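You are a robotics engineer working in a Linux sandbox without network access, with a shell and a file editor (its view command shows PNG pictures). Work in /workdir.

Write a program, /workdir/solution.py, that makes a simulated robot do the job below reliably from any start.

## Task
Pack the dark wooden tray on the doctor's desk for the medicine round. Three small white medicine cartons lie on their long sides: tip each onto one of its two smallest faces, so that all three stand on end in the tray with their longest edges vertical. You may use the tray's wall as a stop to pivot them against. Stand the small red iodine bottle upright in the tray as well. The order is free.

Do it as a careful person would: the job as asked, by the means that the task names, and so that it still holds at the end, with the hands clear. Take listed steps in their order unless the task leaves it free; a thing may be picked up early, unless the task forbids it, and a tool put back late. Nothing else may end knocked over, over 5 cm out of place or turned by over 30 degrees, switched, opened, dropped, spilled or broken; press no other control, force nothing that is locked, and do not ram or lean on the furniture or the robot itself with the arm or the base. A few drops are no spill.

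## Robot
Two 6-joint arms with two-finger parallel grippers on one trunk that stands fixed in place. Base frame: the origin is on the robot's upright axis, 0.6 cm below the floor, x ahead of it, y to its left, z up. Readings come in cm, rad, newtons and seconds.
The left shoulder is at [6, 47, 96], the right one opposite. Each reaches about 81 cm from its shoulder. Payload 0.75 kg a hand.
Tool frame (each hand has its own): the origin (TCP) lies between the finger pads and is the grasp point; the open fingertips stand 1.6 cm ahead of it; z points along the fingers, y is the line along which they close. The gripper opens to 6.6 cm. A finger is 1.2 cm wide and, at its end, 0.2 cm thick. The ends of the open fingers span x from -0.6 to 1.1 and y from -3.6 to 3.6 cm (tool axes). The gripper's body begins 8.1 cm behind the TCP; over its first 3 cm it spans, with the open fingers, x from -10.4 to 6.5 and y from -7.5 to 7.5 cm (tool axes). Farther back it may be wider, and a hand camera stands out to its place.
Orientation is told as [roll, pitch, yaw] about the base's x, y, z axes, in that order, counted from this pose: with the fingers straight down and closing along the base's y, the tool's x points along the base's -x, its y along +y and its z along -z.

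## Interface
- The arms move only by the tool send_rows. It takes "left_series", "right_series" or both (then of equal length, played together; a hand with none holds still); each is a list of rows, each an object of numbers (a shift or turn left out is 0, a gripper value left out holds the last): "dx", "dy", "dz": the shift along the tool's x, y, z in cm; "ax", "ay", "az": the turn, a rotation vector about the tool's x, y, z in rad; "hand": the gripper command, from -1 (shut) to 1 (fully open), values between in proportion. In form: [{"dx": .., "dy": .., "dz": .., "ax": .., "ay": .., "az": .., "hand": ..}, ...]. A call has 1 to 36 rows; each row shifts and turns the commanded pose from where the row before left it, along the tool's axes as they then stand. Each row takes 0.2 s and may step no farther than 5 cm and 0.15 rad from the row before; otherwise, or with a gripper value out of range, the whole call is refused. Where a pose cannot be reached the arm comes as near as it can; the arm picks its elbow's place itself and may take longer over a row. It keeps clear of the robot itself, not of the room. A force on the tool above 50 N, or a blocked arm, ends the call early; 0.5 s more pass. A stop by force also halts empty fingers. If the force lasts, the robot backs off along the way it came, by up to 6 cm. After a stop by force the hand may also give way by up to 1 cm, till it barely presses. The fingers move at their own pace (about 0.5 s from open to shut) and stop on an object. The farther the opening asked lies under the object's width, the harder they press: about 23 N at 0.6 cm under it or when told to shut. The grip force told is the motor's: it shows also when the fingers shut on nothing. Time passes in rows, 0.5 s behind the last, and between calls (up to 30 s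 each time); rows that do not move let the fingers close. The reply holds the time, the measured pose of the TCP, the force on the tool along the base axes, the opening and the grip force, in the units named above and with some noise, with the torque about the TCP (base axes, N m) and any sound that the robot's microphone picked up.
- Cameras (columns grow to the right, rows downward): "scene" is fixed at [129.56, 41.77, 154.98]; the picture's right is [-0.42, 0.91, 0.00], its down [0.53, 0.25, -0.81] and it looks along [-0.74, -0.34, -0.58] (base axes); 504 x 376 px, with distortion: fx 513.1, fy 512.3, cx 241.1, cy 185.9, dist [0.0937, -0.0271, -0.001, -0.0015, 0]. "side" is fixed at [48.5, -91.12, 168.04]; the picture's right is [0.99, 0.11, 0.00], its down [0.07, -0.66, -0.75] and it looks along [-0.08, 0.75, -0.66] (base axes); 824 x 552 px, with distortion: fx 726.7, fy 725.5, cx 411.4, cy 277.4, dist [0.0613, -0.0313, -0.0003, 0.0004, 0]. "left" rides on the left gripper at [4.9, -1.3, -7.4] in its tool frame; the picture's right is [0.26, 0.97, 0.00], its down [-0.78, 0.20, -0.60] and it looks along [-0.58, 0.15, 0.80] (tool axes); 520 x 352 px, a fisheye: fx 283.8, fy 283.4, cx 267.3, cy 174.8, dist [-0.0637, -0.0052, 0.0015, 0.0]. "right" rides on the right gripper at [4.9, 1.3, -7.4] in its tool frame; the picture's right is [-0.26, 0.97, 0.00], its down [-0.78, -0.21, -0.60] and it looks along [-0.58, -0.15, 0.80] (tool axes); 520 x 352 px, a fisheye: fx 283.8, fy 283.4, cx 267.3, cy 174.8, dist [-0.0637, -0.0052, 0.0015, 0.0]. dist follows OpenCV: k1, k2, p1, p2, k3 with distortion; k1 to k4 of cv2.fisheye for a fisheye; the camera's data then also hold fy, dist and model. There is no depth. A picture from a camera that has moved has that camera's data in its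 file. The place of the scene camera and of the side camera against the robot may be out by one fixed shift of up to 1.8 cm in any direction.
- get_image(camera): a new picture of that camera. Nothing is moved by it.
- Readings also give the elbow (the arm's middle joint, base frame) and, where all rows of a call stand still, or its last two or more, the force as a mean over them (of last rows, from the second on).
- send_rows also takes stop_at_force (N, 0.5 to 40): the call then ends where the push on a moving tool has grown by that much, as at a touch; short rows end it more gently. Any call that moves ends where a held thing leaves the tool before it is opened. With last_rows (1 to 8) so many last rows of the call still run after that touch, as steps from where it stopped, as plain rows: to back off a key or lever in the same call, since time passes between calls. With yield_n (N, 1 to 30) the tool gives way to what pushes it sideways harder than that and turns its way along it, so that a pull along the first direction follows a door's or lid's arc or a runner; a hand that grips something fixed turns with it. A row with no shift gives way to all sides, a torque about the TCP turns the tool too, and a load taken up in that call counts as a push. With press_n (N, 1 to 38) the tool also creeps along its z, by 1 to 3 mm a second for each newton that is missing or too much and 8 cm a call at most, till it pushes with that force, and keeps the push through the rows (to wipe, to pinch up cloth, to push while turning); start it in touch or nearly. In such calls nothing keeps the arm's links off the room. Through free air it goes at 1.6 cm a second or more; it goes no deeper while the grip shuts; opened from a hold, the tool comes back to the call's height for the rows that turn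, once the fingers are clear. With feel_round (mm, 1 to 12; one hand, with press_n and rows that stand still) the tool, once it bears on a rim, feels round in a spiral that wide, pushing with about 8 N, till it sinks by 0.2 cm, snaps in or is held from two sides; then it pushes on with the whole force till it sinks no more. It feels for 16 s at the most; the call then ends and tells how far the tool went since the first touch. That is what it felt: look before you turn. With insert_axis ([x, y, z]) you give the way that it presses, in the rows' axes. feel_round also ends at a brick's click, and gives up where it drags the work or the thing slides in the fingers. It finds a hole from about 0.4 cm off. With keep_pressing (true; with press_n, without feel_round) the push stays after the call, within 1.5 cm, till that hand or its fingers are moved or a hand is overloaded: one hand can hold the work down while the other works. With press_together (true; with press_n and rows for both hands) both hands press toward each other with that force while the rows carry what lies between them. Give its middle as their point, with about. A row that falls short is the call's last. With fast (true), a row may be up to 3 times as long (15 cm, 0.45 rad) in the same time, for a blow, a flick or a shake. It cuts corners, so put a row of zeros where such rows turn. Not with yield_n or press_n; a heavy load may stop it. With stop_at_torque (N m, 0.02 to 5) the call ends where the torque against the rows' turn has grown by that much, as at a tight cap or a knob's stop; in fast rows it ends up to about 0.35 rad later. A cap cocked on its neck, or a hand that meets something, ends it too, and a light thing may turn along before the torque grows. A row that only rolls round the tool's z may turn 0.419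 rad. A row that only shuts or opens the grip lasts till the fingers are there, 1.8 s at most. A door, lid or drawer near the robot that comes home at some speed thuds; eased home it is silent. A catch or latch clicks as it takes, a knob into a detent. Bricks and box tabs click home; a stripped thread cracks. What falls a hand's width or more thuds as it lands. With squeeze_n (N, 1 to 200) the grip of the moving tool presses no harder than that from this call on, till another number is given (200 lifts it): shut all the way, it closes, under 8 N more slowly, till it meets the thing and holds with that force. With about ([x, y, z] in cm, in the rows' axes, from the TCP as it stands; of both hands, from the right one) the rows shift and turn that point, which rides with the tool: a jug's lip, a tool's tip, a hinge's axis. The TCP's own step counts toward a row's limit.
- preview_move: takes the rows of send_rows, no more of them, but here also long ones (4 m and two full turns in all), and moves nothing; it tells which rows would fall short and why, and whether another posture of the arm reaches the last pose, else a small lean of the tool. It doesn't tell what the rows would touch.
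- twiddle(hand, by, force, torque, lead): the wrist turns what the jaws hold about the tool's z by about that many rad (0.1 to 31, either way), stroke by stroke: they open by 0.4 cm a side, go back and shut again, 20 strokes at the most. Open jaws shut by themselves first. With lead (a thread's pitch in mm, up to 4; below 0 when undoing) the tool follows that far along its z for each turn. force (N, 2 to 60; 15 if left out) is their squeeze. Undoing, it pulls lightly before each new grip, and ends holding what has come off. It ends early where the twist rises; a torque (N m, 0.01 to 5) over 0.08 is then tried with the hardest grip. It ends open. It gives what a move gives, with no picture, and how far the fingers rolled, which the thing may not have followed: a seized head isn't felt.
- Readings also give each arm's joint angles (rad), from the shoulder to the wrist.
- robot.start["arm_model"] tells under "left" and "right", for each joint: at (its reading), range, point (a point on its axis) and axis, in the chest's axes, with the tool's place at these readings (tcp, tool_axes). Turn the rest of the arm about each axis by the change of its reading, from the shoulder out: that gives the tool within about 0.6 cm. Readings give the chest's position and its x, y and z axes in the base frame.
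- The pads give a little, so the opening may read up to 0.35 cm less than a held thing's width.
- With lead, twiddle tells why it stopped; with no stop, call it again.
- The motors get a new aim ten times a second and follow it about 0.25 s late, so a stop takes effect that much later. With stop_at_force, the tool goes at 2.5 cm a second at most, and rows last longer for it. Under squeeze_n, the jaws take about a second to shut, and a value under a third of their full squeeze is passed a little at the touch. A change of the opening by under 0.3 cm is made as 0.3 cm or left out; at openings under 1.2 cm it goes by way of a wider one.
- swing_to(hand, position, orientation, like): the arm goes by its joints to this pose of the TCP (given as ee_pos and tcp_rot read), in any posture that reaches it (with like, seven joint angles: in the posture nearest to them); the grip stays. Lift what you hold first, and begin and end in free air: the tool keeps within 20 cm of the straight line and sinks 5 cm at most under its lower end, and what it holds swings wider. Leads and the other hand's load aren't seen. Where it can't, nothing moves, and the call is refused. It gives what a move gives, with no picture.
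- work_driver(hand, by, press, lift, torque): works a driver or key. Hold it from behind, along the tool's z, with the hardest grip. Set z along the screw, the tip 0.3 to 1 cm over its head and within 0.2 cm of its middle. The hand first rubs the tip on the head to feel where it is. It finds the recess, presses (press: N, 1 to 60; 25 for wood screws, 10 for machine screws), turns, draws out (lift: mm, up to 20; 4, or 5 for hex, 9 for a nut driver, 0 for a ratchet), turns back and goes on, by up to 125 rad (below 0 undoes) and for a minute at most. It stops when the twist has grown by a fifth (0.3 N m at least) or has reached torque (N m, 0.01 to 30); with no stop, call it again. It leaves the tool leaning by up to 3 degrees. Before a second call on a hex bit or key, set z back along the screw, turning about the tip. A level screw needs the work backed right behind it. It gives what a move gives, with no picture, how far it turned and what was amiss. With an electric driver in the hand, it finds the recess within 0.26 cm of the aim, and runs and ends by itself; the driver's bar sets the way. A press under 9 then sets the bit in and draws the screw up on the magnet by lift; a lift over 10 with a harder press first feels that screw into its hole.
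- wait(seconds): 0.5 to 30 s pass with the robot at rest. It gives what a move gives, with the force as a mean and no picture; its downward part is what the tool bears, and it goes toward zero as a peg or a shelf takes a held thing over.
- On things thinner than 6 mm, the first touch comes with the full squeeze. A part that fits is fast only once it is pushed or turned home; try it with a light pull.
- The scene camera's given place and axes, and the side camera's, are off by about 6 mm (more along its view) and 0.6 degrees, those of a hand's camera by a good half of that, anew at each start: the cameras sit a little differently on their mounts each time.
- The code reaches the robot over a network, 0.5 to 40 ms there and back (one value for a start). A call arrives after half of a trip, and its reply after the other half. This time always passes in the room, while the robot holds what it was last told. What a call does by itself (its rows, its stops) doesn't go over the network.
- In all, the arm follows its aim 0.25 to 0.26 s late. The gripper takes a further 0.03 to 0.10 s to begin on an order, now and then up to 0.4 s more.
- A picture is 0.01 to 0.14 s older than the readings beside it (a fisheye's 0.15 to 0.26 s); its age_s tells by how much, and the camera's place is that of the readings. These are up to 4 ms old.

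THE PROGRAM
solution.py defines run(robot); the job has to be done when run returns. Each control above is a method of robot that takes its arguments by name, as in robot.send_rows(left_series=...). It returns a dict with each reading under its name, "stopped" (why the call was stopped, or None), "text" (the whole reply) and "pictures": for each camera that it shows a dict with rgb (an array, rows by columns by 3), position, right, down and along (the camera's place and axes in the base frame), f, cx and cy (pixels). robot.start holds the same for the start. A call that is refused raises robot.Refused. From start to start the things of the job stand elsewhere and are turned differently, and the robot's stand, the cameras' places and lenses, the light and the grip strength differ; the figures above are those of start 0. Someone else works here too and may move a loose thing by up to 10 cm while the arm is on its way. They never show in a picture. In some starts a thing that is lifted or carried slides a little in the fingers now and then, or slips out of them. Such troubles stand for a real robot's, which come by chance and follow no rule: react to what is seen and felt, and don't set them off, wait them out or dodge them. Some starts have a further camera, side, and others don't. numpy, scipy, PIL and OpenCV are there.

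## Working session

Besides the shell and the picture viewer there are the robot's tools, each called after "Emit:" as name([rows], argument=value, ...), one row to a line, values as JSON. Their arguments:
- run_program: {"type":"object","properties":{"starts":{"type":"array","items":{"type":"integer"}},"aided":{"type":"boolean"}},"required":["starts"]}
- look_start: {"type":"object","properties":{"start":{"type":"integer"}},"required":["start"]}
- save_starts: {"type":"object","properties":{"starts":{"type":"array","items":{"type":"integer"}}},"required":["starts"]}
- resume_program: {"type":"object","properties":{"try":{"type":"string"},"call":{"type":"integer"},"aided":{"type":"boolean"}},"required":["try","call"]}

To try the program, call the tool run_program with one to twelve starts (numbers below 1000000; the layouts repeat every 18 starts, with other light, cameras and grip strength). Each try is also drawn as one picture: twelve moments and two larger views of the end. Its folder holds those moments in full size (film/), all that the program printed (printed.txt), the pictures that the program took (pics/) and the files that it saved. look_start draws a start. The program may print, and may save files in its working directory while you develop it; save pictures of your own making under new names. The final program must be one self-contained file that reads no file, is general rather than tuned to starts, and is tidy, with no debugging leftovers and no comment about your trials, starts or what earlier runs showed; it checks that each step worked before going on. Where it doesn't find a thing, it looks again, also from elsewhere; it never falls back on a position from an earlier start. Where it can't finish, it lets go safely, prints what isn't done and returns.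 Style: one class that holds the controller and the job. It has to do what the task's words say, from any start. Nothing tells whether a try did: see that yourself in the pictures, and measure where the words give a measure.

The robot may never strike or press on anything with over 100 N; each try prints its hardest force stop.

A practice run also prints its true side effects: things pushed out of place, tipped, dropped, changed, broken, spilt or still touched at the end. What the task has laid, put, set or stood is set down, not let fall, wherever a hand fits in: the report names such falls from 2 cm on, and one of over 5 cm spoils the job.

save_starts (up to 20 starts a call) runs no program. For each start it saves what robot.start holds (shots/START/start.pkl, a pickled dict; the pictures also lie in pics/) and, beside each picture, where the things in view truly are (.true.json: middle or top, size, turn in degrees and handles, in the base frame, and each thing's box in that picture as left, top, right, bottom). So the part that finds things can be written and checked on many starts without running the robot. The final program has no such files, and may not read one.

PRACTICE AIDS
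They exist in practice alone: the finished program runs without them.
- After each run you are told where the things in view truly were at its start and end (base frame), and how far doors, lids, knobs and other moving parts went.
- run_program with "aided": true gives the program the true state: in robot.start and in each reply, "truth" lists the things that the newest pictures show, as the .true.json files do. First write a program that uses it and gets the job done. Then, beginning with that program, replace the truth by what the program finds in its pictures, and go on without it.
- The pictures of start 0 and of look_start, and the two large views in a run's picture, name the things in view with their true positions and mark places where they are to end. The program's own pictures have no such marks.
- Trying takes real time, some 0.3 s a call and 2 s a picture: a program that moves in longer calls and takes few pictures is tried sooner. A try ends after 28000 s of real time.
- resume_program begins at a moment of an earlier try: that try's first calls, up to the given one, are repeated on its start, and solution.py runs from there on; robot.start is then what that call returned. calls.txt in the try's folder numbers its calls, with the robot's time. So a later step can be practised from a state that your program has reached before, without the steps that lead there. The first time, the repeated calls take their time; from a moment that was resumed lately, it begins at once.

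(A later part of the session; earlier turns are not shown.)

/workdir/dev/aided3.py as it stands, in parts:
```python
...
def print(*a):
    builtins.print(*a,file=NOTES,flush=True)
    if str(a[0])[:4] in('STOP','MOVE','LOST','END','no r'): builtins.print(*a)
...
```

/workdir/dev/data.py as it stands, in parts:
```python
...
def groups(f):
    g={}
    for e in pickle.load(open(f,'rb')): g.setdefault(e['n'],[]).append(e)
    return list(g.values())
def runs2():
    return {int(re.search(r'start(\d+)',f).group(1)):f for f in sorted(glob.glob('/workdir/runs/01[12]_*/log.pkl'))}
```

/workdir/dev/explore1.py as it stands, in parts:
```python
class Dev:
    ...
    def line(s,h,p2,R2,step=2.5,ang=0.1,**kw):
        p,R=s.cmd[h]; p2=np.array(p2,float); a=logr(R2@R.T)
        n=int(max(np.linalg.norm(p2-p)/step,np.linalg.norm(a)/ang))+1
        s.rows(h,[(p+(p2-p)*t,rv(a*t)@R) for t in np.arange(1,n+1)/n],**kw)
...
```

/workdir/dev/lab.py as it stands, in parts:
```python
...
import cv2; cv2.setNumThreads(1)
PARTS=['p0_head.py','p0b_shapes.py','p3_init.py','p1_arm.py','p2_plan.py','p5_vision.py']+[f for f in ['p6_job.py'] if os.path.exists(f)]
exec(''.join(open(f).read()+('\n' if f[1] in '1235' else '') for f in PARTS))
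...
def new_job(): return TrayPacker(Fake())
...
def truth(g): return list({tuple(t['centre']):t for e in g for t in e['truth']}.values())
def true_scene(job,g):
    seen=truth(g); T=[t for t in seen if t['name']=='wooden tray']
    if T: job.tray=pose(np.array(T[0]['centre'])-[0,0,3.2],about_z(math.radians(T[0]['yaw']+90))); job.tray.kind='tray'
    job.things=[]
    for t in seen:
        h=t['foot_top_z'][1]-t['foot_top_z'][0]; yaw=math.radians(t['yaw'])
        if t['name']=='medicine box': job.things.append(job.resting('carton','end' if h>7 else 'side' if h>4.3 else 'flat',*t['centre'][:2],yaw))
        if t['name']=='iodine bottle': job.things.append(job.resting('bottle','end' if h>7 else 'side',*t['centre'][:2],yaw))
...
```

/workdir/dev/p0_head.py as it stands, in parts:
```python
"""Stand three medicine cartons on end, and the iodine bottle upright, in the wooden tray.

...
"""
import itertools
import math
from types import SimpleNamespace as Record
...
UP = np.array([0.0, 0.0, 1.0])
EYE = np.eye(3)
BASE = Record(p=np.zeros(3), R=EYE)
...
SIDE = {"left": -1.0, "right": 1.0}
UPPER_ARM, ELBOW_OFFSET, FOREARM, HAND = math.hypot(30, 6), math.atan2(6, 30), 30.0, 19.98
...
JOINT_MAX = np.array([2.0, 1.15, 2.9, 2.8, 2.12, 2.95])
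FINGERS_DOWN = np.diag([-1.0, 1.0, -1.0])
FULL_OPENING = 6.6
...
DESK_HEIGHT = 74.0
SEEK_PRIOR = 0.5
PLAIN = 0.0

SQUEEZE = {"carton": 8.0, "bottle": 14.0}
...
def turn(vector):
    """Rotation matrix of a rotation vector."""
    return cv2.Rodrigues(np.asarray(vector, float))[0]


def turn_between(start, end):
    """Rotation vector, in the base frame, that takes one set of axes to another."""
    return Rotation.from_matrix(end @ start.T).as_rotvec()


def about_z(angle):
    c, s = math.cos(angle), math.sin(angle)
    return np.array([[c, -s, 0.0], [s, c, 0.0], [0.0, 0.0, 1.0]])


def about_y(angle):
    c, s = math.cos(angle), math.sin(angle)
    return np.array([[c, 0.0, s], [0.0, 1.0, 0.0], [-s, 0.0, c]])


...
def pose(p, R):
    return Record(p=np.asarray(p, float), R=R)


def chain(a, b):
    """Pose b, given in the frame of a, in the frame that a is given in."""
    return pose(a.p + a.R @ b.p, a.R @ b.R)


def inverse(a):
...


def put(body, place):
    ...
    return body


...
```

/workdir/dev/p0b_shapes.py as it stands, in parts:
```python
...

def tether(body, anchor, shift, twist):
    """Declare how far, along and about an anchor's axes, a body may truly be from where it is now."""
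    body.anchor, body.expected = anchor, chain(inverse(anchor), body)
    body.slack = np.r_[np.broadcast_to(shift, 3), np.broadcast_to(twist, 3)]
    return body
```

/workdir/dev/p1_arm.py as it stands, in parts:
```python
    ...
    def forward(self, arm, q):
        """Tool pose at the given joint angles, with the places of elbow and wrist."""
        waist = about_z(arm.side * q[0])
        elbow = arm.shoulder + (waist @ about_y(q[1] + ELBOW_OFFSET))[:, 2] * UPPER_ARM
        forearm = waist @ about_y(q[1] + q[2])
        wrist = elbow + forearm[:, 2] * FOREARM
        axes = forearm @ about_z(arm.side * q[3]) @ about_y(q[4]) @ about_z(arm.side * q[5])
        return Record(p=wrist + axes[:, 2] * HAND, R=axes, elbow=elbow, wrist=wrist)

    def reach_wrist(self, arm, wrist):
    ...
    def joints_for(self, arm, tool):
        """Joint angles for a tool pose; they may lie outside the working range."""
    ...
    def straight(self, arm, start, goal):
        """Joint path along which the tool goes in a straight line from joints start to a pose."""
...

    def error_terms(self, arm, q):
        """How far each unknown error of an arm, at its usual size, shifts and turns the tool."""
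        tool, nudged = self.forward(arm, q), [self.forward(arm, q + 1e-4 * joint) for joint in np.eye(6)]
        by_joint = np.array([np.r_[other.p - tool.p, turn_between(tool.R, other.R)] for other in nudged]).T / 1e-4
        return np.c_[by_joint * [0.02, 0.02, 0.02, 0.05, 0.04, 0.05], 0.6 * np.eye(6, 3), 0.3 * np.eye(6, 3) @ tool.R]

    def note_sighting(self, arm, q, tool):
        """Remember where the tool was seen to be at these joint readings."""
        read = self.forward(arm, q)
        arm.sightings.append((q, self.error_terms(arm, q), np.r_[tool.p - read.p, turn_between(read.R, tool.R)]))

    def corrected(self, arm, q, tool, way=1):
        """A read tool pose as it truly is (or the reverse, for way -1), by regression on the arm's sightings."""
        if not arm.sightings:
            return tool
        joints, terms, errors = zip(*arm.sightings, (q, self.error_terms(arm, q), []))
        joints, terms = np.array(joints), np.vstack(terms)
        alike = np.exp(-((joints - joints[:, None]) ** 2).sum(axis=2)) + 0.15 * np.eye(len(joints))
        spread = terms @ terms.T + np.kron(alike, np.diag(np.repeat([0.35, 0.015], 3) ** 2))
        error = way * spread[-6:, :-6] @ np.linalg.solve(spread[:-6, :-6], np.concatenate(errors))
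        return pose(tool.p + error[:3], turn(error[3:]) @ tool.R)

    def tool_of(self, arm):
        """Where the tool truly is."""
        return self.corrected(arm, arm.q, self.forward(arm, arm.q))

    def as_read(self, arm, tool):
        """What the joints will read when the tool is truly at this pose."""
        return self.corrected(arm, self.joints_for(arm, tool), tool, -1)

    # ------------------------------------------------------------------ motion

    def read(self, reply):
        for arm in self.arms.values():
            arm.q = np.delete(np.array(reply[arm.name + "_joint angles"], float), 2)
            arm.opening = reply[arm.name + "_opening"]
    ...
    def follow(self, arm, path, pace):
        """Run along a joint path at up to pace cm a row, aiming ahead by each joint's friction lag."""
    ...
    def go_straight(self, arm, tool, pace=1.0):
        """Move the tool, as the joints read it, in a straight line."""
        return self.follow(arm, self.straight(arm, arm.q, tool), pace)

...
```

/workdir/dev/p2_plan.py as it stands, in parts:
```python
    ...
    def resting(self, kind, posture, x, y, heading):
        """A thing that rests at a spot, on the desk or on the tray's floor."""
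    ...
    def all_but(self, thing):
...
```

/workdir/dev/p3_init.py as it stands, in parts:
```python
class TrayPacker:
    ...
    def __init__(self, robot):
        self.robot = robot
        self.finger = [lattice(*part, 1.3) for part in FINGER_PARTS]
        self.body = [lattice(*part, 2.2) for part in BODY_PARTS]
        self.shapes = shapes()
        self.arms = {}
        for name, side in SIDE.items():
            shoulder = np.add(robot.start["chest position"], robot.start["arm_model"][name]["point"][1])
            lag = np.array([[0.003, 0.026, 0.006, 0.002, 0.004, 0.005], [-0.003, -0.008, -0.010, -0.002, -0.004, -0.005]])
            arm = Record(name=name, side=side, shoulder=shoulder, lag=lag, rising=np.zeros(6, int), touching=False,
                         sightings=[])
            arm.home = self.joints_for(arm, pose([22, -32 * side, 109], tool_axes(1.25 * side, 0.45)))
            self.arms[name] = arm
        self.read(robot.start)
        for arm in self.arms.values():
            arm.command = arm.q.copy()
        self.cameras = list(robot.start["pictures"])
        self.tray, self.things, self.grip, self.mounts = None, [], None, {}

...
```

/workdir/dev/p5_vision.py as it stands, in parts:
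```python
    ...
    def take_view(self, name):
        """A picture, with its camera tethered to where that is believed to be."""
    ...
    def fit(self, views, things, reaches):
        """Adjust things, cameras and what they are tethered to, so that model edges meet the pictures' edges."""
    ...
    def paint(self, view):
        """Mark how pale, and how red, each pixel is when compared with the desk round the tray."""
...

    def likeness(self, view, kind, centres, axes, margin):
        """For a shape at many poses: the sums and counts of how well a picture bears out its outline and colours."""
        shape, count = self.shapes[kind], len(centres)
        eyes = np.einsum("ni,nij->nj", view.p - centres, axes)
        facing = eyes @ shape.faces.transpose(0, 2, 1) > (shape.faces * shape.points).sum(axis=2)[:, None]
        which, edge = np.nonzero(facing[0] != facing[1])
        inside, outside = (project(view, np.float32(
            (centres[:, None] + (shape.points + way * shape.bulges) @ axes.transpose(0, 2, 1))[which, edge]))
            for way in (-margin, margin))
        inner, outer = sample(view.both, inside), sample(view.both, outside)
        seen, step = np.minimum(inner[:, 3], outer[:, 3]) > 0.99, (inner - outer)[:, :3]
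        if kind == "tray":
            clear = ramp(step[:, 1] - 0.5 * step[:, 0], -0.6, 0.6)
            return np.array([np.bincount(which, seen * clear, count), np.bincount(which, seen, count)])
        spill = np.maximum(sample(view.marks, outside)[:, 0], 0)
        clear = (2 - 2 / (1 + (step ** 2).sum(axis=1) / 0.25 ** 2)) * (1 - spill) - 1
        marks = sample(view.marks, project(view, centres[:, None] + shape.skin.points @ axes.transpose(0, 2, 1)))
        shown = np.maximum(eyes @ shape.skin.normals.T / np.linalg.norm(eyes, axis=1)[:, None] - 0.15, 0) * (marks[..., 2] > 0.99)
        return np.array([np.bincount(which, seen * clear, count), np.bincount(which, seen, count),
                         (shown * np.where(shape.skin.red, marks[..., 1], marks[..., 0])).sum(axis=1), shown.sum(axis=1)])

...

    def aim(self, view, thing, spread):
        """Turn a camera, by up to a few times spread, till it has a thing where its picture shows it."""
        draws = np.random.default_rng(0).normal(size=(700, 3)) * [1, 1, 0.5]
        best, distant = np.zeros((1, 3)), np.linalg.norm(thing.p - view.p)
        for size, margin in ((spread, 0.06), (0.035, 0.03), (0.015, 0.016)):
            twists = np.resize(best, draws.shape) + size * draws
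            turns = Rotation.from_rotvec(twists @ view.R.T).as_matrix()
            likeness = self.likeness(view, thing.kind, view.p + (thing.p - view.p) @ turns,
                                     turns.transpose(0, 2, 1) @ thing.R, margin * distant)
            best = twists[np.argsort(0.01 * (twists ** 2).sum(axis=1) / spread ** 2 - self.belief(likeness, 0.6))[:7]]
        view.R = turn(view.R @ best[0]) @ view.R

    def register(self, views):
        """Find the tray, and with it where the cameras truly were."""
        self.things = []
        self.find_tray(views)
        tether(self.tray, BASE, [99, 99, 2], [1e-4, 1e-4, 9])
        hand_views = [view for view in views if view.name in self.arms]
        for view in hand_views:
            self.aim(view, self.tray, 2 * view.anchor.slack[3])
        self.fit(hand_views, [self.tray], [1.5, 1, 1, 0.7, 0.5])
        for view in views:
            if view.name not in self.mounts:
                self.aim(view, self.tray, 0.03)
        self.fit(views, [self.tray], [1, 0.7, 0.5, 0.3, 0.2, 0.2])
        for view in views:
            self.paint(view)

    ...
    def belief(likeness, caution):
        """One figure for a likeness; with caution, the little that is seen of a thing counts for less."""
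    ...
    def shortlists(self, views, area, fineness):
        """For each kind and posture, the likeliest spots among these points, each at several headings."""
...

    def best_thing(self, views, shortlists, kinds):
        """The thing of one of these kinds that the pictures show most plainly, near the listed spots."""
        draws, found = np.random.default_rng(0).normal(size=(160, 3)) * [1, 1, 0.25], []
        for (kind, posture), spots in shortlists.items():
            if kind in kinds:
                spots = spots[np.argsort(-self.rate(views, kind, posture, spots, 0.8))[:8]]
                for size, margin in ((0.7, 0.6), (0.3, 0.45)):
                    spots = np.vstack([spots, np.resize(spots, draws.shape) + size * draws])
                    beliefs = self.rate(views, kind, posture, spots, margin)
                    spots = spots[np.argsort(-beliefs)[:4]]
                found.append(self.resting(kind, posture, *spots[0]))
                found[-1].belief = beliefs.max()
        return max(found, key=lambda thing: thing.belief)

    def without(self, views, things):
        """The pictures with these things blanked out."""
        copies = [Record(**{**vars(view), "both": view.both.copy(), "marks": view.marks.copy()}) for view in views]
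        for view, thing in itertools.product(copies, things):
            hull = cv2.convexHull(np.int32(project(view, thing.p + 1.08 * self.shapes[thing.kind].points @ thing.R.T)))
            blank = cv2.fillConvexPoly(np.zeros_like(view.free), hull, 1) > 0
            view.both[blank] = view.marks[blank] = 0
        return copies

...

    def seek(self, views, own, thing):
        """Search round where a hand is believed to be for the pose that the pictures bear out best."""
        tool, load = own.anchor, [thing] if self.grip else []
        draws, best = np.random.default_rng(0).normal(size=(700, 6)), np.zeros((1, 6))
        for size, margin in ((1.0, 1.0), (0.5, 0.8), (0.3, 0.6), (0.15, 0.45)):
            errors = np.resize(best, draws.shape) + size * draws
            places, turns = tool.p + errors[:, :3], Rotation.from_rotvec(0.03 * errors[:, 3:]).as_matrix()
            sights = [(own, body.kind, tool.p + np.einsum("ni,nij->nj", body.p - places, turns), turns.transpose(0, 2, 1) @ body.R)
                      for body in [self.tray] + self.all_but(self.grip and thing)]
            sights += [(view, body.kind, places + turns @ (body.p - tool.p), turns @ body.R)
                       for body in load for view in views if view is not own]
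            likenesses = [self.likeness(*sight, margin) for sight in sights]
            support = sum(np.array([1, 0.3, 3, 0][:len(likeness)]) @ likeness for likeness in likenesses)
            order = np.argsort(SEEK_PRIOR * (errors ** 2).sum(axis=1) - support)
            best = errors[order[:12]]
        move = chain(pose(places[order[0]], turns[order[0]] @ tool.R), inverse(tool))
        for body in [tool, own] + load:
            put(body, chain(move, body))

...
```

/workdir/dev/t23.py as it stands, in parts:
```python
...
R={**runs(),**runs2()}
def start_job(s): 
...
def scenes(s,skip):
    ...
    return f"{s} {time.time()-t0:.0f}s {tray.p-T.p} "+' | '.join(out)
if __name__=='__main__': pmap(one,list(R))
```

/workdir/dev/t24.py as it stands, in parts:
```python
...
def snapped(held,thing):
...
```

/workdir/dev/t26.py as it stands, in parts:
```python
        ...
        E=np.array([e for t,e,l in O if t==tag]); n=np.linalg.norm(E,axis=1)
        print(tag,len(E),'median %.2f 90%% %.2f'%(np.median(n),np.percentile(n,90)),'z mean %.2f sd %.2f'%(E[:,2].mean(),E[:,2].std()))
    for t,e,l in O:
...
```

View /workdir/v/a.png

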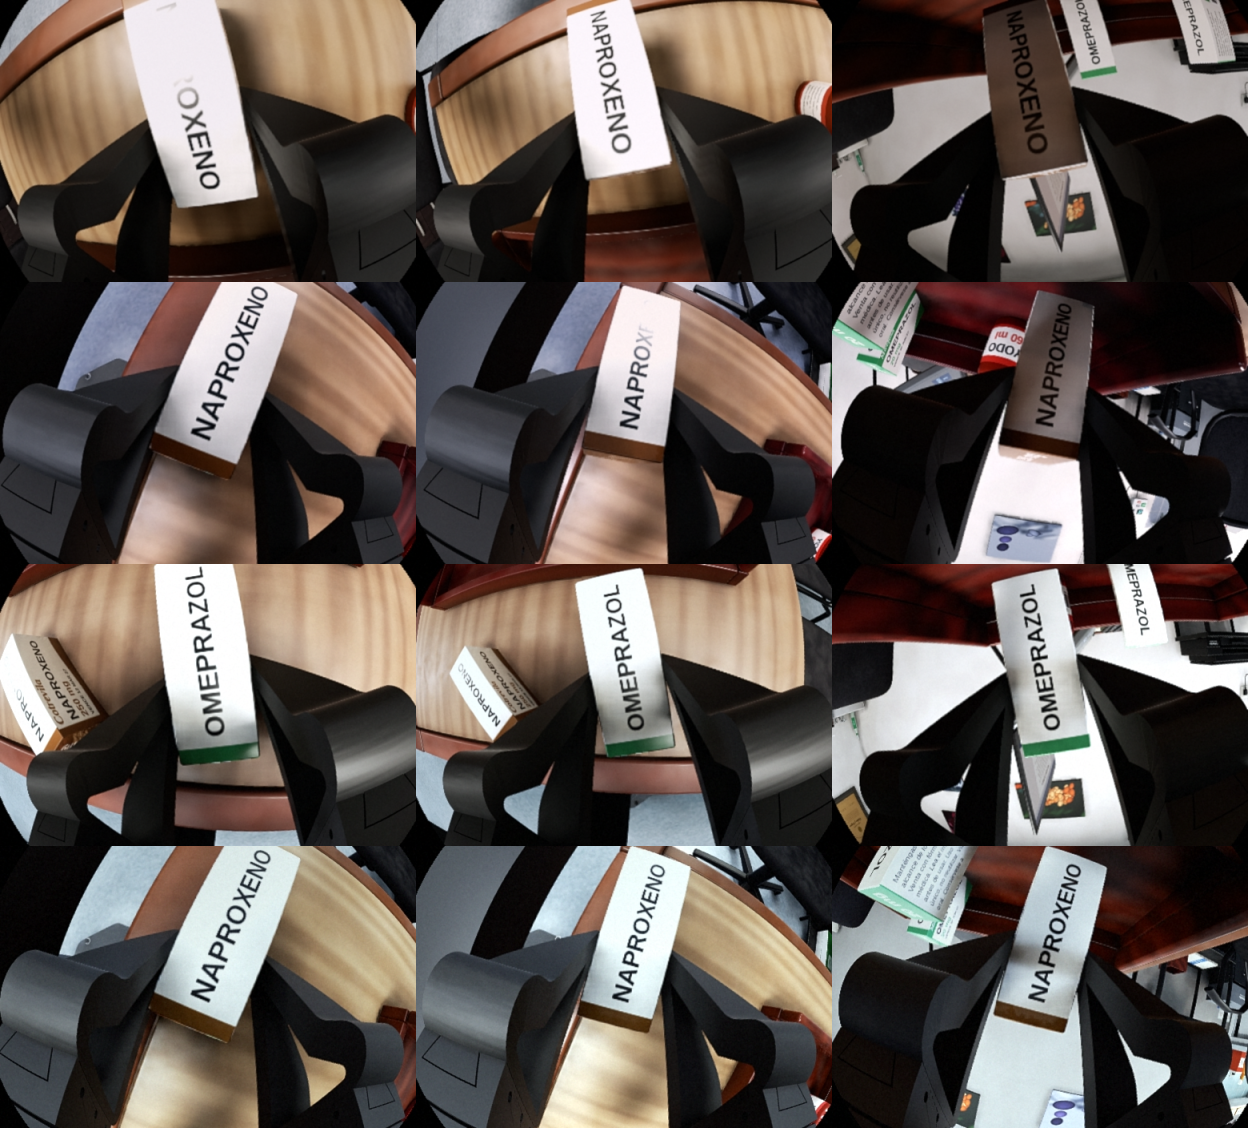

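```bash
cd /workdir/dev && python - <<'EOF'
s=open('p0b_shapes.py').read()
s=s.replace('''def tether(body''','''def search(score, starts, spread, stages, count=700):
    """The vector with the best score(vectors, margin), found in ever smaller clouds round the best ones so far."""
    draws, best = np.random.default_rng(0).normal(size=(count, len(spread))) * spread, np.atleast_2d(starts)
    for size, margin in stages:
        tries = np.vstack([best, np.resize(best, draws.shape) + size * draws])
        best = tries[np.argsort(-score(tries, margin))[:count // 80 + 2]]
    return best[0]


def moved(body, pivot, moves):
    """Places and axes of a body after each of many moves (shift, turn about a pivot)."""
    turns = Rotation.from_rotvec(moves[:, 3:]).as_matrix()
    return pivot + moves[:, :3] + turns @ (body.p - pivot), turns @ body.R


def counter_moved(body, pivot, moves):
    """Places and axes at which a body appears to a camera that makes those moves."""
    turns = Rotation.from_rotvec(-moves[:, 3:]).as_matrix()
    return pivot + np.einsum("nij,nj->ni", turns, body.p - pivot - moves[:, :3]), turns @ body.R


def make_move(bodies, pivot, move):
    for body in bodies:
        (body.p,), (body.R,) = moved(body, pivot, move[None])


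def tether(body''')
open('p0b_shapes.py','w').write(s)

s=open('p5_vision.py').read()
i=s.index("    def aim("); j=s.index("    def register(")
s=s[:i]+'''    def aim(self, view, spread):
        """Turn a camera, by up to a few times spread, till it has the tray where its picture shows it."""
        ways, distant = np.c_[0 * EYE, view.R.T], np.linalg.norm(self.tray.p - view.p)

        def score(twists, margin):
            likeness = self.likeness(view, "tray", *counter_moved(self.tray, view.p, twists @ ways), margin * distant)
            return self.belief(likeness, 0.6) - 0.01 * (twists ** 2).sum(axis=1) / spread ** 2

        best = search(score, np.zeros(3), [1, 1, 0.5], ((spread, 0.06), (0.035, 0.03), (0.015, 0.016)))
        make_move([view], view.p, best @ ways)

'''+s[j:]
s=s.replace("self.aim(view, self.tray, ","self.aim(view, ")
i=s.index("    def best_thing("); j=s.index("    def without(")
s=s[:i]+'''    def best_thing(self, views, shortlists, kinds):
        """The thing of one of these kinds that the pictures show most plainly, near the listed spots."""
        found = []
        for (kind, posture), spots in shortlists.items():
            if kind in kinds:
                score = functools.partial(self.rate, views, kind, posture)
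                spot = search(score, spots[np.argsort(-score(spots, 0.8))[:8]], [1, 1, 0.25], ((0.7, 0.6), (0.3, 0.45)), 160)
                found.append(self.resting(kind, posture, *spot))
                found[-1].belief = score(spot[None], 0.45)[0]
        return max(found, key=lambda thing: thing.belief)

'''+s[j:]
i=s.index("    def seek(")
s=s[:i]+'''    # ------------------------------------------------------------------ looking from close by

    def seek_hand(self, views, own, loads):
        """Search round where a hand is believed to be for the pose that the pictures bear out best."""
        tool, spread = own.anchor, np.repeat([1.0, 0.03], 3)

        def score(moves, margin):
            sights = [(own, body.kind, *counter_moved(body, tool.p, moves)) for body in [self.tray] + self.things]
            sights += [(view, load.kind, *moved(load, tool.p, moves)) for load in loads for view in views if view is not own]
            likenesses = [self.likeness(*sight, margin) for sight in sights]
            return (sum([1, 0.3, 3, 0][:len(likeness)] @ likeness for likeness in likenesses)
                    - 0.5 * ((moves / spread) ** 2).sum(axis=1))

        best = search(score, np.zeros(6), spread, ((1.0, 1.0), (0.5, 0.8), (0.3, 0.6), (0.15, 0.45)))
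        make_move([tool, own] + loads, tool.p, best)

    def seek_slide(self, own, load):
        """Shift and turn a load in the plane of the pads till it is where its hand's camera shows it."""
        x, y, z = own.anchor.R.T
        ways = np.array([[*x, 0, 0, 0], [*z, 0, 0, 0], [0, 0, 0, *(0.25 * y)]])

        def score(slides, margin):
            clear, edges, _, _ = self.likeness(own, load.kind, *moved(load, own.anchor.p, slides @ ways), margin, 0)
            return (clear + edges) / (2 * edges + 15) - SLIDE_PRIOR * np.log(1 + (slides ** 2).sum(axis=1) / 0.3 ** 2)

        best = search(score, np.zeros(3), np.ones(3), ((0.9, 0.4), (0.35, 0.25), (0.15, 0.15)))
        make_move([load], own.anchor.p, best @ ways)

    def track(self, arm, cameras):
        """Find anew, by what stands around, where a hand is and how it holds its load."""
        views = [self.take_view(name) for name in cameras]
        own, loads = views[cameras.index(arm.name)], [self.grip.thing] if self.grip else []
        for view in views:
            self.paint(view)
        tether(self.tray, BASE, 0.05, 0.002)
        for thing in self.things:
            tether(thing, self.tray, 0.15, 0.02)
        for load in loads:
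            self.seek_slide(own, put(load, chain(own.anchor, self.grip.held)))
            tether(load, own.anchor, [0.3, 0.2, 0.3], [0.03, 0.05, 0.03])
        self.seek_hand(views, own, loads)
        self.fit(views, [self.tray] + self.things + loads, [0.5, 0.4, 0.3, 0.2, 0.15, 0.1])
        return views, own
'''
s=s.replace("def likeness(self, view, kind, centres, axes, margin):","def likeness(self, view, kind, centres, axes, margin, SP=1):").replace("(1 - spill)","(1 - SP * spill)")
open('p5_vision.py','w').write(s)

s=open('p0_head.py').read()
s=s.replace("SEEK_PRIOR = 0.5\nPLAIN = 0.0\n","SLIDE_PRIOR = 0.02\nPLAIN = 0.31\n").replace("import itertools\n","import functools\nimport itertools\n")
s=s.replace("FINGERS_DOWN =","JOINT_ERROR = np.array([0.02, 0.02, 0.02, 0.05, 0.04, 0.05])\nFINGERS_DOWN =")
open('p0_head.py','w').write(s)

s=open('p1_arm.py').read()
i=s.index("    def error_terms("); j=s.index("    # ------------------------------------------------------------------ motion")
s=s[:i]+'''    def error_terms(self, arm, q):
        """How far each unknown error of an arm, at its usual size, shifts and turns the tool."""
        tool = self.forward(arm, q)
        by_joint = np.c_[np.cross(tool.hinges, tool.p - tool.pivots), tool.hinges].T
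        return np.c_[by_joint * JOINT_ERROR, 0.6 * np.eye(6, 3), 0.3 * np.eye(6, 3) @ tool.R]

    def note_sighting(self, arm, q, tool):
        """Learn, by regression on all such sightings, from where the tool was seen at these joint readings."""
        read, stray = self.forward(arm, q), np.repeat([0.35, 0.015], 3) ** 2
        arm.sightings.append((q, self.error_terms(arm, q), np.r_[tool.p - read.p, turn_between(read.R, tool.R)]))
        joints, terms, misses = map(np.array, zip(*arm.sightings))
        terms = np.vstack(terms)
        alike = np.exp(-((joints - joints[:, None]) ** 2).sum(axis=2)) + 0.15 * np.eye(len(joints))
        weights = np.linalg.solve(terms @ terms.T + np.kron(alike, np.diag(stray)), misses.ravel())
        arm.errors, arm.seen_at, arm.strays = terms.T @ weights, joints, weights.reshape(-1, 6) * stray

    def error_at(self, arm, q):
        """The shift and turn from where the joints read the tool to where it truly is."""
        return self.error_terms(arm, q) @ arm.errors + np.exp(-((arm.seen_at - q) ** 2).sum(axis=1)) @ arm.strays

    def tool_of(self, arm, q=None):
        """Where the tool truly is, now or at the given joint readings."""
        q = arm.q if q is None else q
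        tool, error = self.forward(arm, q), self.error_at(arm, q)
        return pose(tool.p + error[:3], turn(error[3:]) @ tool.R)

    def as_read(self, arm, tool):
        """The pose that the joints will read when the tool is truly at this one."""
        read = tool
        for _ in range(3):
            error = self.error_at(arm, self.joints_for(arm, read))
            read = pose(tool.p - error[:3], turn(-error[3:]) @ tool.R)
        return read

'''+s[j:]
s=s.replace('''        """Tool pose at the given joint angles, with the places of elbow and wrist."""''','''        """Tool pose at the given joint angles, with each joint's place and axis."""''')
s=s.replace('''        axes = forearm @ about_z(arm.side * q[3]) @ about_y(q[4]) @ about_z(arm.side * q[5])
        return Record(p=wrist + axes[:, 2] * HAND, R=axes, elbow=elbow, wrist=wrist)
''','''        rolled = forearm @ about_z(arm.side * q[3])
        axes = rolled @ about_y(q[4]) @ about_z(arm.side * q[5])
        return Record(p=wrist + axes[:, 2] * HAND, R=axes, elbow=elbow, wrist=wrist,
                      pivots=(arm.shoulder, arm.shoulder, elbow, wrist, wrist, wrist),
                      hinges=(arm.side * UP, waist[:, 1], waist[:, 1], arm.side * forearm[:, 2], rolled[:, 1],
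                              arm.side * axes[:, 2]))
''')
s=s.replace('''        """Move the tool, as the joints read it, in a straight line."""
        return self.follow(arm, self.straight(arm, arm.q, tool), pace)''','''        return self.follow(arm, self.straight(arm, arm.q, self.as_read(arm, tool)), pace)''')
open('p1_arm.py','w').write(s)
s=open('p3_init.py').read()
s=s.replace("sightings=[])","sightings=[], errors=np.zeros(12), seen_at=np.zeros((0, 6)), strays=np.zeros((0, 6)))")
open('p3_init.py','w').write(s)
EOF
cat > t35.py <<'EOF'
from t23 import *
from t24 import snapped
INJECT=float(os.environ.get('INJ',0))
import lab; lab.SLIDE_PRIOR=float(os.environ.get('PR',0.02))
def add_sightings(job,new):
    for a in SIDE:
        arm=job.arms[a]
        for q,_,e in new[a]:
            t=job.forward(arm,q); job.note_sighting(arm,q,pose(t.p+e[:3],turn(e[3:])@t.R))
def replay(s,skip,tags):
    job=start_job(s); sc=scenes(s,skip); i=-1
    for g in groups(R[s]):
        tag=g[0]['tag']
        if tag=='survey':
            i+=1; job.tray,job.things,job.mounts,new=copy.deepcopy(sc[i]); job.grip=None; add_sightings(job,new)
            j2=new_job(); true_scene(j2,g); T=j2.tray; target=None
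            continue
        arm=job.arms[g[0]['arm']]; load(job,g,[e['cam'] for e in g if e['cam'] not in skip])
        if target is None:
            tool=job.tool_of(arm); target=min(job.things,key=lambda t:np.linalg.norm((t.p-(tool.p-6.5*(tool.R[:,2]/tool.R[2,2] if tool.R[2,0]<0 else UP)))[:2]))
            target.up=target.R[2].copy()
        if tag=='shut':
            job.grip=Record(thing=target,held=snapped(chain(inverse(job.tool_of(arm)),target),target)); job.things=job.all_but(target)
        if tag in tags:
            if job.grip and arm.opening<2.5: continue
            yield i,tag,g,job,arm,target,T
def one(s):
    out=[]; rng=np.random.default_rng(s)
    for i,tag,g,job,arm,target,T in replay(s,['side'],('hover','near','lifted','over')):
        if (s,i) in((31,0),(29,2)): continue
        if job.grip:
            before=job.grip.held
            if INJECT and tag==os.environ['AT']:
                d=rng.uniform(-1,1,3)*INJECT; job.grip.held=chain(pose([d[0],0,d[1]],about_y(0.3*d[2])),before)
        views,own=job.track(arm,job.cameras); tool=own.anchor
        W=chain(T,inverse(job.tray)); p=chain(W,target).p
        tr=[t for t in truth(g) if t['name']!='wooden tray']; x=min(tr,key=lambda t:np.linalg.norm(p-t['centre'])); e=p-x['centre']
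        tilt=np.degrees(np.arccos(np.clip((target.R@target.up)[2],-1,1)))
        if tag!='lifted' and (job.grip or np.linalg.norm(e)<1.5): job.note_sighting(arm,own.q,tool)
        extra=''
        if job.grip:
            h=chain(inverse(tool),target); extra=f'held {h.p-before.p} {np.degrees(turn_between(before.R,h.R)).round(0)}'; job.grip.held=h
        out.append((tag,e,tilt-x['tilt'],f"{s} {i} {tag:6} {arm.name[0]} {target.kind[0]}{target.posture[0]} err {e} tilt {tilt:.0f}/{x['tilt']} {extra}"))
    return out
if __name__=='__main__':
    np.set_printoptions(precision=1,floatmode='fixed')
    with Pool(2) as p: O=sum(p.map(one,list(runs2())),[])
    for tag in ('hover','near','lifted','over'):
        E=np.array([e for t,e,_,l in O if t==tag]); n=np.linalg.norm(E,axis=1); A=np.abs([a for t,_,a,_ in O if t==tag])
        print(tag,len(E),'median %.2f 90%% %.2f'%(np.median(n),np.percentile(n,90)),'z sd %.2f'%E[:,2].std(),'tilt',np.percentile(A,[50,90,100]))
    for t,e,a,l in O:
        if t in('lifted','over') and (np.linalg.norm(e)>1.2 or abs(a)>7): print(l)
EOF
python t35.py; INJ=1.5 AT=lifted python t35.py
```

```text
hover 56 median 0.26 90% 0.46 z sd 0.09 tilt [ 0.3  0.6 89.8]
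near 55 median 0.26 90% 0.45 z sd 0.09 tilt [ 0.3  1.0 89.7]
lifted 53 median 0.58 90% 1.34 z sd 0.51 tilt [ 3.0 18.9 86.1]
over 53 median 0.49 90% 1.30 z sd 0.51 tilt [ 3.2 19.5 60.9]
20 0 lifted l cs err [-0.1 -1.8  0.8] tilt 4/2 held [ 0.4  0.2 -0.1] [-0.0  4.0  0.0]
21 0 over   r cs err [ 0.8 -0.1 -0.2] tilt 102/92 held [ 0.1  0.0 -0.3] [-0.0 -9.0  0.0]
21 3 lifted l cs err [ 0.2  0.1 -1.0] tilt 5/13 held [-0.9 -0.1  1.7] [-0.0 -5.0 -0.0]
22 1 over   l cs err [-0.3  0.3  0.9] tilt 106/90 held [-0.4  0.0 -0.9] [ -1.0 -17.0   0.0]
22 4 over   r cs err [0.3 0.5 1.1] tilt 104/91 held [-1.0 -0.1 -0.8] [ -1.0 -12.0   1.0]
23 2 lifted l be err [2.6 0.1 1.1] tilt 1/2 held [ 0.2  0.2 -0.4] [ 0.0  1.0 -0.0]
23 3 lifted r cs err [ 0.1  0.1 -1.0] tilt 18/0 held [0.1 0.0 1.0] [ 0.0 19.0  0.0]
23 3 over   r cs err [0.9 0.3 0.1] tilt 71/89 held [ 0.0 -0.0 -0.3] [ 1.0 -1.0  0.0]
24 0 lifted l be err [-0.0  0.5  0.4] tilt 9/1 held [ 0.5 -0.0 -0.5] [ 1.0 -5.0 -0.0]
24 0 over   l be err [ 0.1 -0.1 -0.3] tilt 15/6 held [-0.0 -0.0 -0.2] [-0.0 -1.0  0.0]
24 1 lifted r cs err [-0.2 -0.4  0.0] tilt 15/1 held [-0.2  0.1 -0.3] [  0.0 -13.0   0.0]
24 1 over   r cs err [0.1 0.1 0.2] tilt 98/88 held [ 0.3 -0.0  0.0] [-0.0  3.0 -0.0]
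24 2 over   r cs err [0.3 0.4 0.2] tilt 108/97 held [-0.1 -0.2  0.2] [  1.0 -10.0   0.0]
25 0 lifted r cs err [-0.3 -0.5  1.2] tilt 12/2 held [ 0.5  0.1 -1.0] [ 1.0 12.0 -1.0]
25 0 over   r cs err [-0.6 -0.0  0.1] tilt 77/89 held [ 0.1 -0.0 -0.0] [ 0.0  1.0 -0.0]
25 2 lifted r cs err [-0.6  1.0  0.4] tilt 4/2 held [ 0.2  0.1 -0.2] [ 0.0  2.0 -0.0]
25 4 over   r cs err [ 0.2  0.1 -0.2] tilt 97/89 held [0.3 0.1 0.1] [  1.0 -11.0  -0.0]
26 2 lifted r cs err [-0.2 -0.2  1.0] tilt 21/2 held [-0.7  0.1  0.2] [  0.0 -20.0   1.0]
26 2 over   r cs err [0.1 0.4 0.0] tilt 111/91 held [ 0.0 -0.1  0.1] [-1.0 -0.0  0.0]
26 3 lifted r cs err [-0.3 -0.6  0.9] tilt 27/1 held [-0.2  0.2 -1.2] [  0.0 -24.0   1.0]
26 3 over   r cs err [-1.3 -0.2 -0.1] tilt 116/88 held [ 0.9 -0.1 -0.4] [-1.0 -2.0 -0.0]
28 2 lifted l be err [0.9 0.5 1.3] tilt 3/2 held [ 0.3  0.1 -0.6] [-1.0  1.0  0.0]
28 2 over   l be err [ 0.8  0.1 -1.1] tilt 6/2 held [ 0.0  0.0 -0.1] [-0.0 -0.0  0.0]
28 3 lifted r cs err [1.2 0.4 1.0] tilt 30/3 held [ 0.1  0.0 -0.9] [ 0.0 30.0  1.0]
28 3 over   r cs err [-0.6  0.1  1.7] tilt 29/90 held [-1.2  0.1 -0.3] [-0.0 28.0 -0.0]
29 1 lifted r cs err [-0.2  0.1  0.6] tilt 23/4 held [-0.2  0.2 -0.7] [  0.0 -22.0   1.0]
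29 1 over   r cs err [ 0.2 -0.1 -0.2] tilt 111/91 held [ 0.4  0.0 -0.1] [0.0 2.0 0.0]
29 3 lifted r cs err [ 0.4 -0.2  0.1] tilt 12/3 held [-0.3  0.1 -0.2] [  0.0 -13.0   0.0]
29 3 over   r cs err [0.2 0.2 0.3] tilt 103/93 held [ 0.1  0.1 -0.1] [0.0 1.0 0.0]
29 4 lifted l cf err [ 0.0 -0.2 -0.3] tilt 3/89 held [ 0.1 -0.0 -0.1] [ 1.0  0.0 -1.0]
30 0 over   r cs err [-2.0  1.8  0.9] tilt 71/88 held [-0.6 -0.0  0.1] [-0.0 14.0  0.0]
30 1 over   l cs err [ 0.6 -0.4  0.0] tilt 97/88 held [ 0.1 -0.1 -0.3] [-0.0  2.0  1.0]
31 2 lifted r cs err [-0.0 -0.2  0.4] tilt 14/1 held [ 0.3 -0.1 -0.4] [ -1.0 -13.0   0.0]
31 2 over   r cs err [ 0.3 -0.1 -0.1] tilt 102/90 held [-0.1  0.0 -0.0] [0.0 1.0 0.0]
32 2 over   r cs err [-0.3  0.9  1.5] tilt 73/90 held [-1.6 -0.1 -1.9] [ 0.0 19.0  0.0]
33 1 lifted r cs err [ 0.1 -0.1  0.6] tilt 18/2 held [ 0.3  0.1 -0.6] [  0.0 -20.0   0.0]
33 1 over   r cs err [-0.4  0.1  0.1] tilt 118/90 held [-0.0  0.0 -0.5] [ 0.0 -6.0  0.0]
33 3 lifted r cs err [0.2 0.2 1.6] tilt 29/2 held [ 0.6  0.1 -1.7] [ 0.0 28.0  0.0]
33 3 over   r cs err [-2.0 -0.5  1.0] tilt 62/90 held [-0.5  0.1 -0.9] [ 0.0  1.0 -1.0]
hover 56 median 0.25 90% 0.46 z sd 0.08 tilt [ 0.3  0.6 89.8]
near 55 median 0.26 90% 0.46 z sd 0.09 tilt [ 0.3  1.1 89.7]
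lifted 53 median 1.03 90% 2.17 z sd 0.89 tilt [16.4 40.6 86.8]
over 53 median 0.71 90% 2.33 z sd 0.94 tilt [14.9 39.7 68.2]
20 0 lifted l cs err [ 1.1 -0.0 -1.9] tilt 26/2 held [-2.6  0.3  1.6] [ -1.0 -26.0   1.0]
20 0 over   l cs err [ 1.1 -1.1  2.1] tilt 118/92 held [-0.1  0.0 -0.0] [-0.0 -0.0 -1.0]
20 1 lifted r cs err [ 0.4 -0.5  1.1] tilt 13/2 held [ 0.5 -0.2 -1.0] [ -1.0 -13.0   1.0]
20 2 lifted l cs err [ 0.2  0.2 -0.4] tilt 42/2 held [0.5 0.1 0.8] [ 0.0 40.0  0.0]
20 2 over   l cs err [ 0.2 -0.2 -0.5] tilt 50/89 held [0.1 0.1 0.1] [-0.0 -4.0  0.0]
21 0 lifted r cs err [-0.5  0.2 -0.0] tilt 11/3 held [ 0.8 -0.1  0.3] [-1.0 10.0  1.0]
21 1 lifted l be err [-0.2 -0.7 -0.1] tilt 17/1 held [-0.2 -0.1 -0.2] [ 1.0 19.0 -1.0]
21 1 over   l be err [ 1.0 -0.1 -0.6] tilt 19/6 held [0.3 0.2 0.1] [ 0.0 -4.0 -0.0]
21 2 lifted r cs err [ 1.9 -1.1  3.2] tilt 26/2 held [-0.9 -0.0 -3.4] [ 0.0 26.0 -0.0]
21 2 over   r cs err [-1.4  0.4  1.8] tilt 57/90 held [-0.2  0.1  0.9] [ 0.0  8.0 -1.0]
22 0 lifted l cs err [0.7 0.6 0.7] tilt 22/1 held [-0.1  0.0 -1.0] [ -0.0 -23.0   0.0]
22 0 over   l cs err [-0.2 -0.1 -0.1] tilt 119/89 held [ 0.4 -0.0 -0.2] [-0.0 -5.0 -0.0]
22 1 lifted l cs err [ 0.5 -0.1  0.9] tilt 31/1 held [ 0.2  0.0 -1.2] [-0.0 30.0  1.0]
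22 1 over   l cs err [-1.3  0.1  1.9] tilt 64/90 held [-0.9  0.0 -2.0] [-0.0 -2.0 -0.0]
22 4 over   r cs err [-0.3  0.5  1.0] tilt 103/91 held [-0.8  0.1 -0.9] [ -0.0 -10.0   0.0]
23 0 lifted l cs err [-0.2 -0.2  1.6] tilt 23/1 held [ 0.9  0.1 -1.2] [  1.0 -24.0   0.0]
23 0 over   l cs err [0.0 0.1 0.3] tilt 115/90 held [-0.8 -0.0 -0.1] [-1.0 -1.0  1.0]
23 1 lifted r cs err [ 0.0 -0.3 -0.1] tilt 14/1 held [ 0.1 -0.1 -0.0] [-0.0 13.0  0.0]
23 2 lifted l be err [2.6 0.1 1.1] tilt 2/2 held [ 0.2  0.2 -0.4] [ 0.0  1.0 -0.0]
23 3 lifted r cs err [-0.3  0.1  0.0] tilt 16/0 held [0.3 0.0 0.5] [-0.0 17.0  0.0]
23 3 over   r cs err [-0.2  0.4  0.7] tilt 74/89 held [-0.0 -0.0 -0.9] [ 0.0 -2.0 -0.0]
24 0 lifted l be err [-0.1  0.7  0.4] tilt 12/1 held [ 0.6 -0.1 -0.5] [-0.0 -7.0  0.0]
24 0 over   l be err [-0.1 -0.2 -0.5] tilt 16/6 held [ 0.0 -0.0 -0.2] [-0.0 -0.0 -0.0]
24 1 lifted r cs err [-0.2 -0.4 -0.0] tilt 15/1 held [-0.2  0.1 -0.3] [  0.0 -13.0   0.0]
24 1 over   r cs err [ 0.1  0.1 -0.2] tilt 97/88 held [ 0.2 -0.0  0.0] [-0.0  3.0 -0.0]
24 2 lifted r cs err [0.8 1.5 0.6] tilt 41/1 held [-0.8 -0.0 -1.0] [ 0.0 40.0 -0.0]
24 2 over   r cs err [0.7 0.9 0.8] tilt 59/97 held [ 0.2 -0.1  0.4] [ 0.0 -4.0  0.0]
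25 0 lifted r cs err [-0.3 -0.5  1.2] tilt 13/2 held [ 0.5  0.1 -1.0] [ 1.0 13.0 -1.0]
25 0 over   r cs err [-0.5 -0.0  0.1] tilt 77/89 held [ 0.1 -0.0 -0.0] [0.0 1.0 0.0]
25 1 lifted l be err [ 0.2 -0.5  0.9] tilt 45/2 held [ 0.0  0.0 -0.8] [ -1.0 -44.0  -0.0]
25 1 over   l be err [ 1.7 -1.3  1.2] tilt 40/0 held [0.2 0.0 0.2] [0.0 4.0 0.0]
25 2 lifted r cs err [-1.9  2.5  0.4] tilt 57/2 held [1.8 0.0 1.0] [  0.0 -58.0  -0.0]
25 2 over   r cs err [ 1.0 -0.1 -2.6] tilt 149/86 held [-0.1  0.0  1.4] [ 0.0 -0.0  0.0]
25 4 lifted r cs err [ 0.6 -0.3 -0.1] tilt 27/1 held [-0.0 -0.0  0.1] [ 0.0 25.0 -0.0]
25 4 over   r cs err [0.0 1.0 0.0] tilt 51/89 held [-0.4  0.1  0.1] [ 0.0 15.0 -0.0]
26 0 lifted r be err [-0.2 -0.5  1.1] tilt 59/1 held [-0.1  0.1 -1.4] [  0.0 -60.0   0.0]
26 0 over   r be err [ 0.9 -1.1  0.2] tilt 59/4 held [ 0.2 -0.1  0.3] [-0.0  3.0  0.0]
26 1 lifted r cs err [-0.4 -0.2  0.5] tilt 16/1 held [-0.1  0.2 -0.8] [  0.0 -15.0   1.0]
26 1 over   r cs err [-0.1  0.3  0.4] tilt 106/92 held [0.2 0.0 0.2] [-1.0  0.0 -0.0]
26 2 lifted r cs err [-0.2 -0.3  0.9] tilt 21/2 held [-0.7  0.1  0.2] [  0.0 -20.0   1.0]
26 2 over   r cs err [0.2 0.4 0.1] tilt 110/91 held [ 0.0 -0.1  0.1] [-1.0  1.0  0.0]
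26 3 lifted r cs err [-0.4 -0.6  0.8] tilt 26/1 held [-0.3  0.1 -1.1] [  0.0 -23.0   0.0]
26 3 over   r cs err [-0.7 -0.1 -0.3] tilt 107/88 held [ 0.9 -0.1  0.1] [-1.0  5.0  1.0]
27 0 lifted r cs err [0.2 0.2 1.1] tilt 17/1 held [ 0.4 -0.2 -1.1] [ -1.0 -17.0  -0.0]
27 0 over   r cs err [-0.6  0.2  0.2] tilt 107/88 held [-0.5 -0.1 -0.1] [ 1.0  0.0 -0.0]
27 1 lifted r cs err [0.3 1.4 1.3] tilt 43/2 held [-0.6 -0.0 -1.6] [ 0.0 41.0 -0.0]
27 1 over   r cs err [-0.5  0.5  1.5] tilt 31/90 held [-1.0 -0.0  0.1] [-1.0 20.0  0.0]
27 3 lifted r cs err [ 0.4 -0.2  1.3] tilt 15/2 held [ 0.7 -0.3 -1.3] [ -1.0 -15.0   2.0]
27 3 over   r cs err [-0.6  0.2  0.3] tilt 102/89 held [-0.2 -0.0  0.2] [-0.0  2.0  1.0]
28 0 lifted r cs err [ 0.2  1.2 -0.3] tilt 9/1 held [1.1 0.1 0.6] [ 0.0  9.0 -0.0]
28 1 lifted l cs err [-0.8  0.1  0.9] tilt 19/2 held [ 0.1  0.0 -1.0] [ -0.0 -17.0   0.0]
28 1 over   l cs err [-1.0  0.1  0.5] tilt 102/89 held [-0.2  0.0 -0.6] [1.0 2.0 0.0]
28 2 lifted l be err [1.1 0.6 1.5] tilt 3/2 held [ 0.4  0.1 -0.7] [-1.0  1.0  0.0]
28 3 lifted r cs err [1.3 0.3 0.9] tilt 32/3 held [-0.0  0.0 -0.9] [ 0.0 32.0  0.0]
28 3 over   r cs err [-0.4  0.1  0.7] tilt 50/90 held [-0.0  0.1  0.3] [-0.0  4.0  0.0]
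29 0 lifted r cs err [ 0.1 -1.1  1.3] tilt 24/3 held [ 0.5  0.1 -1.2] [ 0.0 29.0  0.0]
29 0 over   r cs err [-0.0  0.1  0.1] tilt 51/89 held [-0.1  0.0 -0.5] [-0.0 11.0  0.0]
29 1 lifted r cs err [-0.1 -0.3  0.4] tilt 29/4 held [-0.8  0.2 -0.7] [  0.0 -28.0   0.0]
29 1 over   r cs err [ 0.1  0.0 -0.0] tilt 117/91 held [ 1.1  0.1 -0.6] [0.0 2.0 0.0]
29 3 lifted r cs err [-0.4 -0.5  1.5] tilt 30/3 held [ 1.2  0.1 -0.8] [  0.0 -32.0   0.0]
29 3 over   r cs err [-0.8  0.0 -0.7] tilt 133/93 held [0.0 0.1 0.0] [  0.0 -10.0   0.0]
29 4 lifted l cf err [ 0.0  0.1 -0.5] tilt 2/89 held [ 0.0 -0.0 -0.1] [ 0.0  1.0 -1.0]
30 0 lifted r cs err [ 0.5 -1.7 -1.6] tilt 36/1 held [-2.7  0.1  0.5] [ -0.0 -34.0   1.0]
30 0 over   r cs err [ 1.8 -0.2  2.0] tilt 125/88 held [ 0.0 -0.1  0.1] [-0.0  0.0  0.0]
30 1 over   l cs err [ 0.6 -0.4  0.1] tilt 99/88 held [ 0.0 -0.1 -0.3] [-1.0  0.0  1.0]
30 2 lifted l be err [0.5 2.1 2.7] tilt 47/1 held [ 0.7  0.0 -3.0] [ -2.0 -42.0   0.0]
30 2 over   l be err [-0.5  0.4  3.7] tilt 37/7 held [ 0.3 -0.1 -0.6] [ 0.0 -1.0  0.0]
31 2 lifted r cs err [-0.0 -0.2  0.5] tilt 14/1 held [ 0.3 -0.0 -0.5] [ -0.0 -13.0  -0.0]
31 2 over   r cs err [-0.6 -0.1 -0.1] tilt 105/90 held [-0.0  0.0 -0.3] [ 0.0 -2.0  0.0]
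31 3 lifted l be err [ 0.7 -1.9 -0.3] tilt 14/2 held [-1.2  0.0  0.1] [-0.0 11.0  0.0]
31 4 lifted l cs err [ 0.0 -0.2 -0.2] tilt 14/1 held [0.3 0.0 0.2] [ 0.0 15.0 -0.0]
31 4 over   l cs err [ 0.3 -0.1  0.0] tilt 60/87 held [ 0.3 -0.0 -0.0] [-0.0 12.0 -0.0]
32 1 lifted r cs err [ 0.2  0.1 -0.8] tilt 19/5 held [ 0.0 -0.0  0.5] [-0.0 17.0  0.0]
32 2 lifted r cs err [ 0.2 -0.4  1.0] tilt 33/2 held [ 0.2  0.0 -0.9] [ 0.0 31.0  0.0]
32 2 over   r cs err [-0.8  0.8  0.4] tilt 65/90 held [-0.2 -0.1 -0.6] [ 0.0 -3.0  1.0]
33 0 lifted r cs err [-0.2  0.0  0.3] tilt 21/1 held [ 0.1  0.0 -0.5] [ 0.0 22.0  0.0]
33 0 over   r cs err [-0.1  0.4  0.1] tilt 66/89 held [-0.0  0.0  0.0] [0.0 2.0 0.0]
33 2 lifted r be err [ 0.3 -0.4 -0.2] tilt 15/1 held [ 0.4  0.1 -0.4] [ -1.0 -16.0   0.0]
33 3 lifted r cs err [0.5 0.2 1.0] tilt 29/2 held [ 0.0  0.1 -1.2] [  0.0 -30.0   0.0]
33 3 over   r cs err [-1.4  0.2 -1.1] tilt 158/90 held [1.5 0.1 0.4] [ -1.0 -37.0  -0.0]
```

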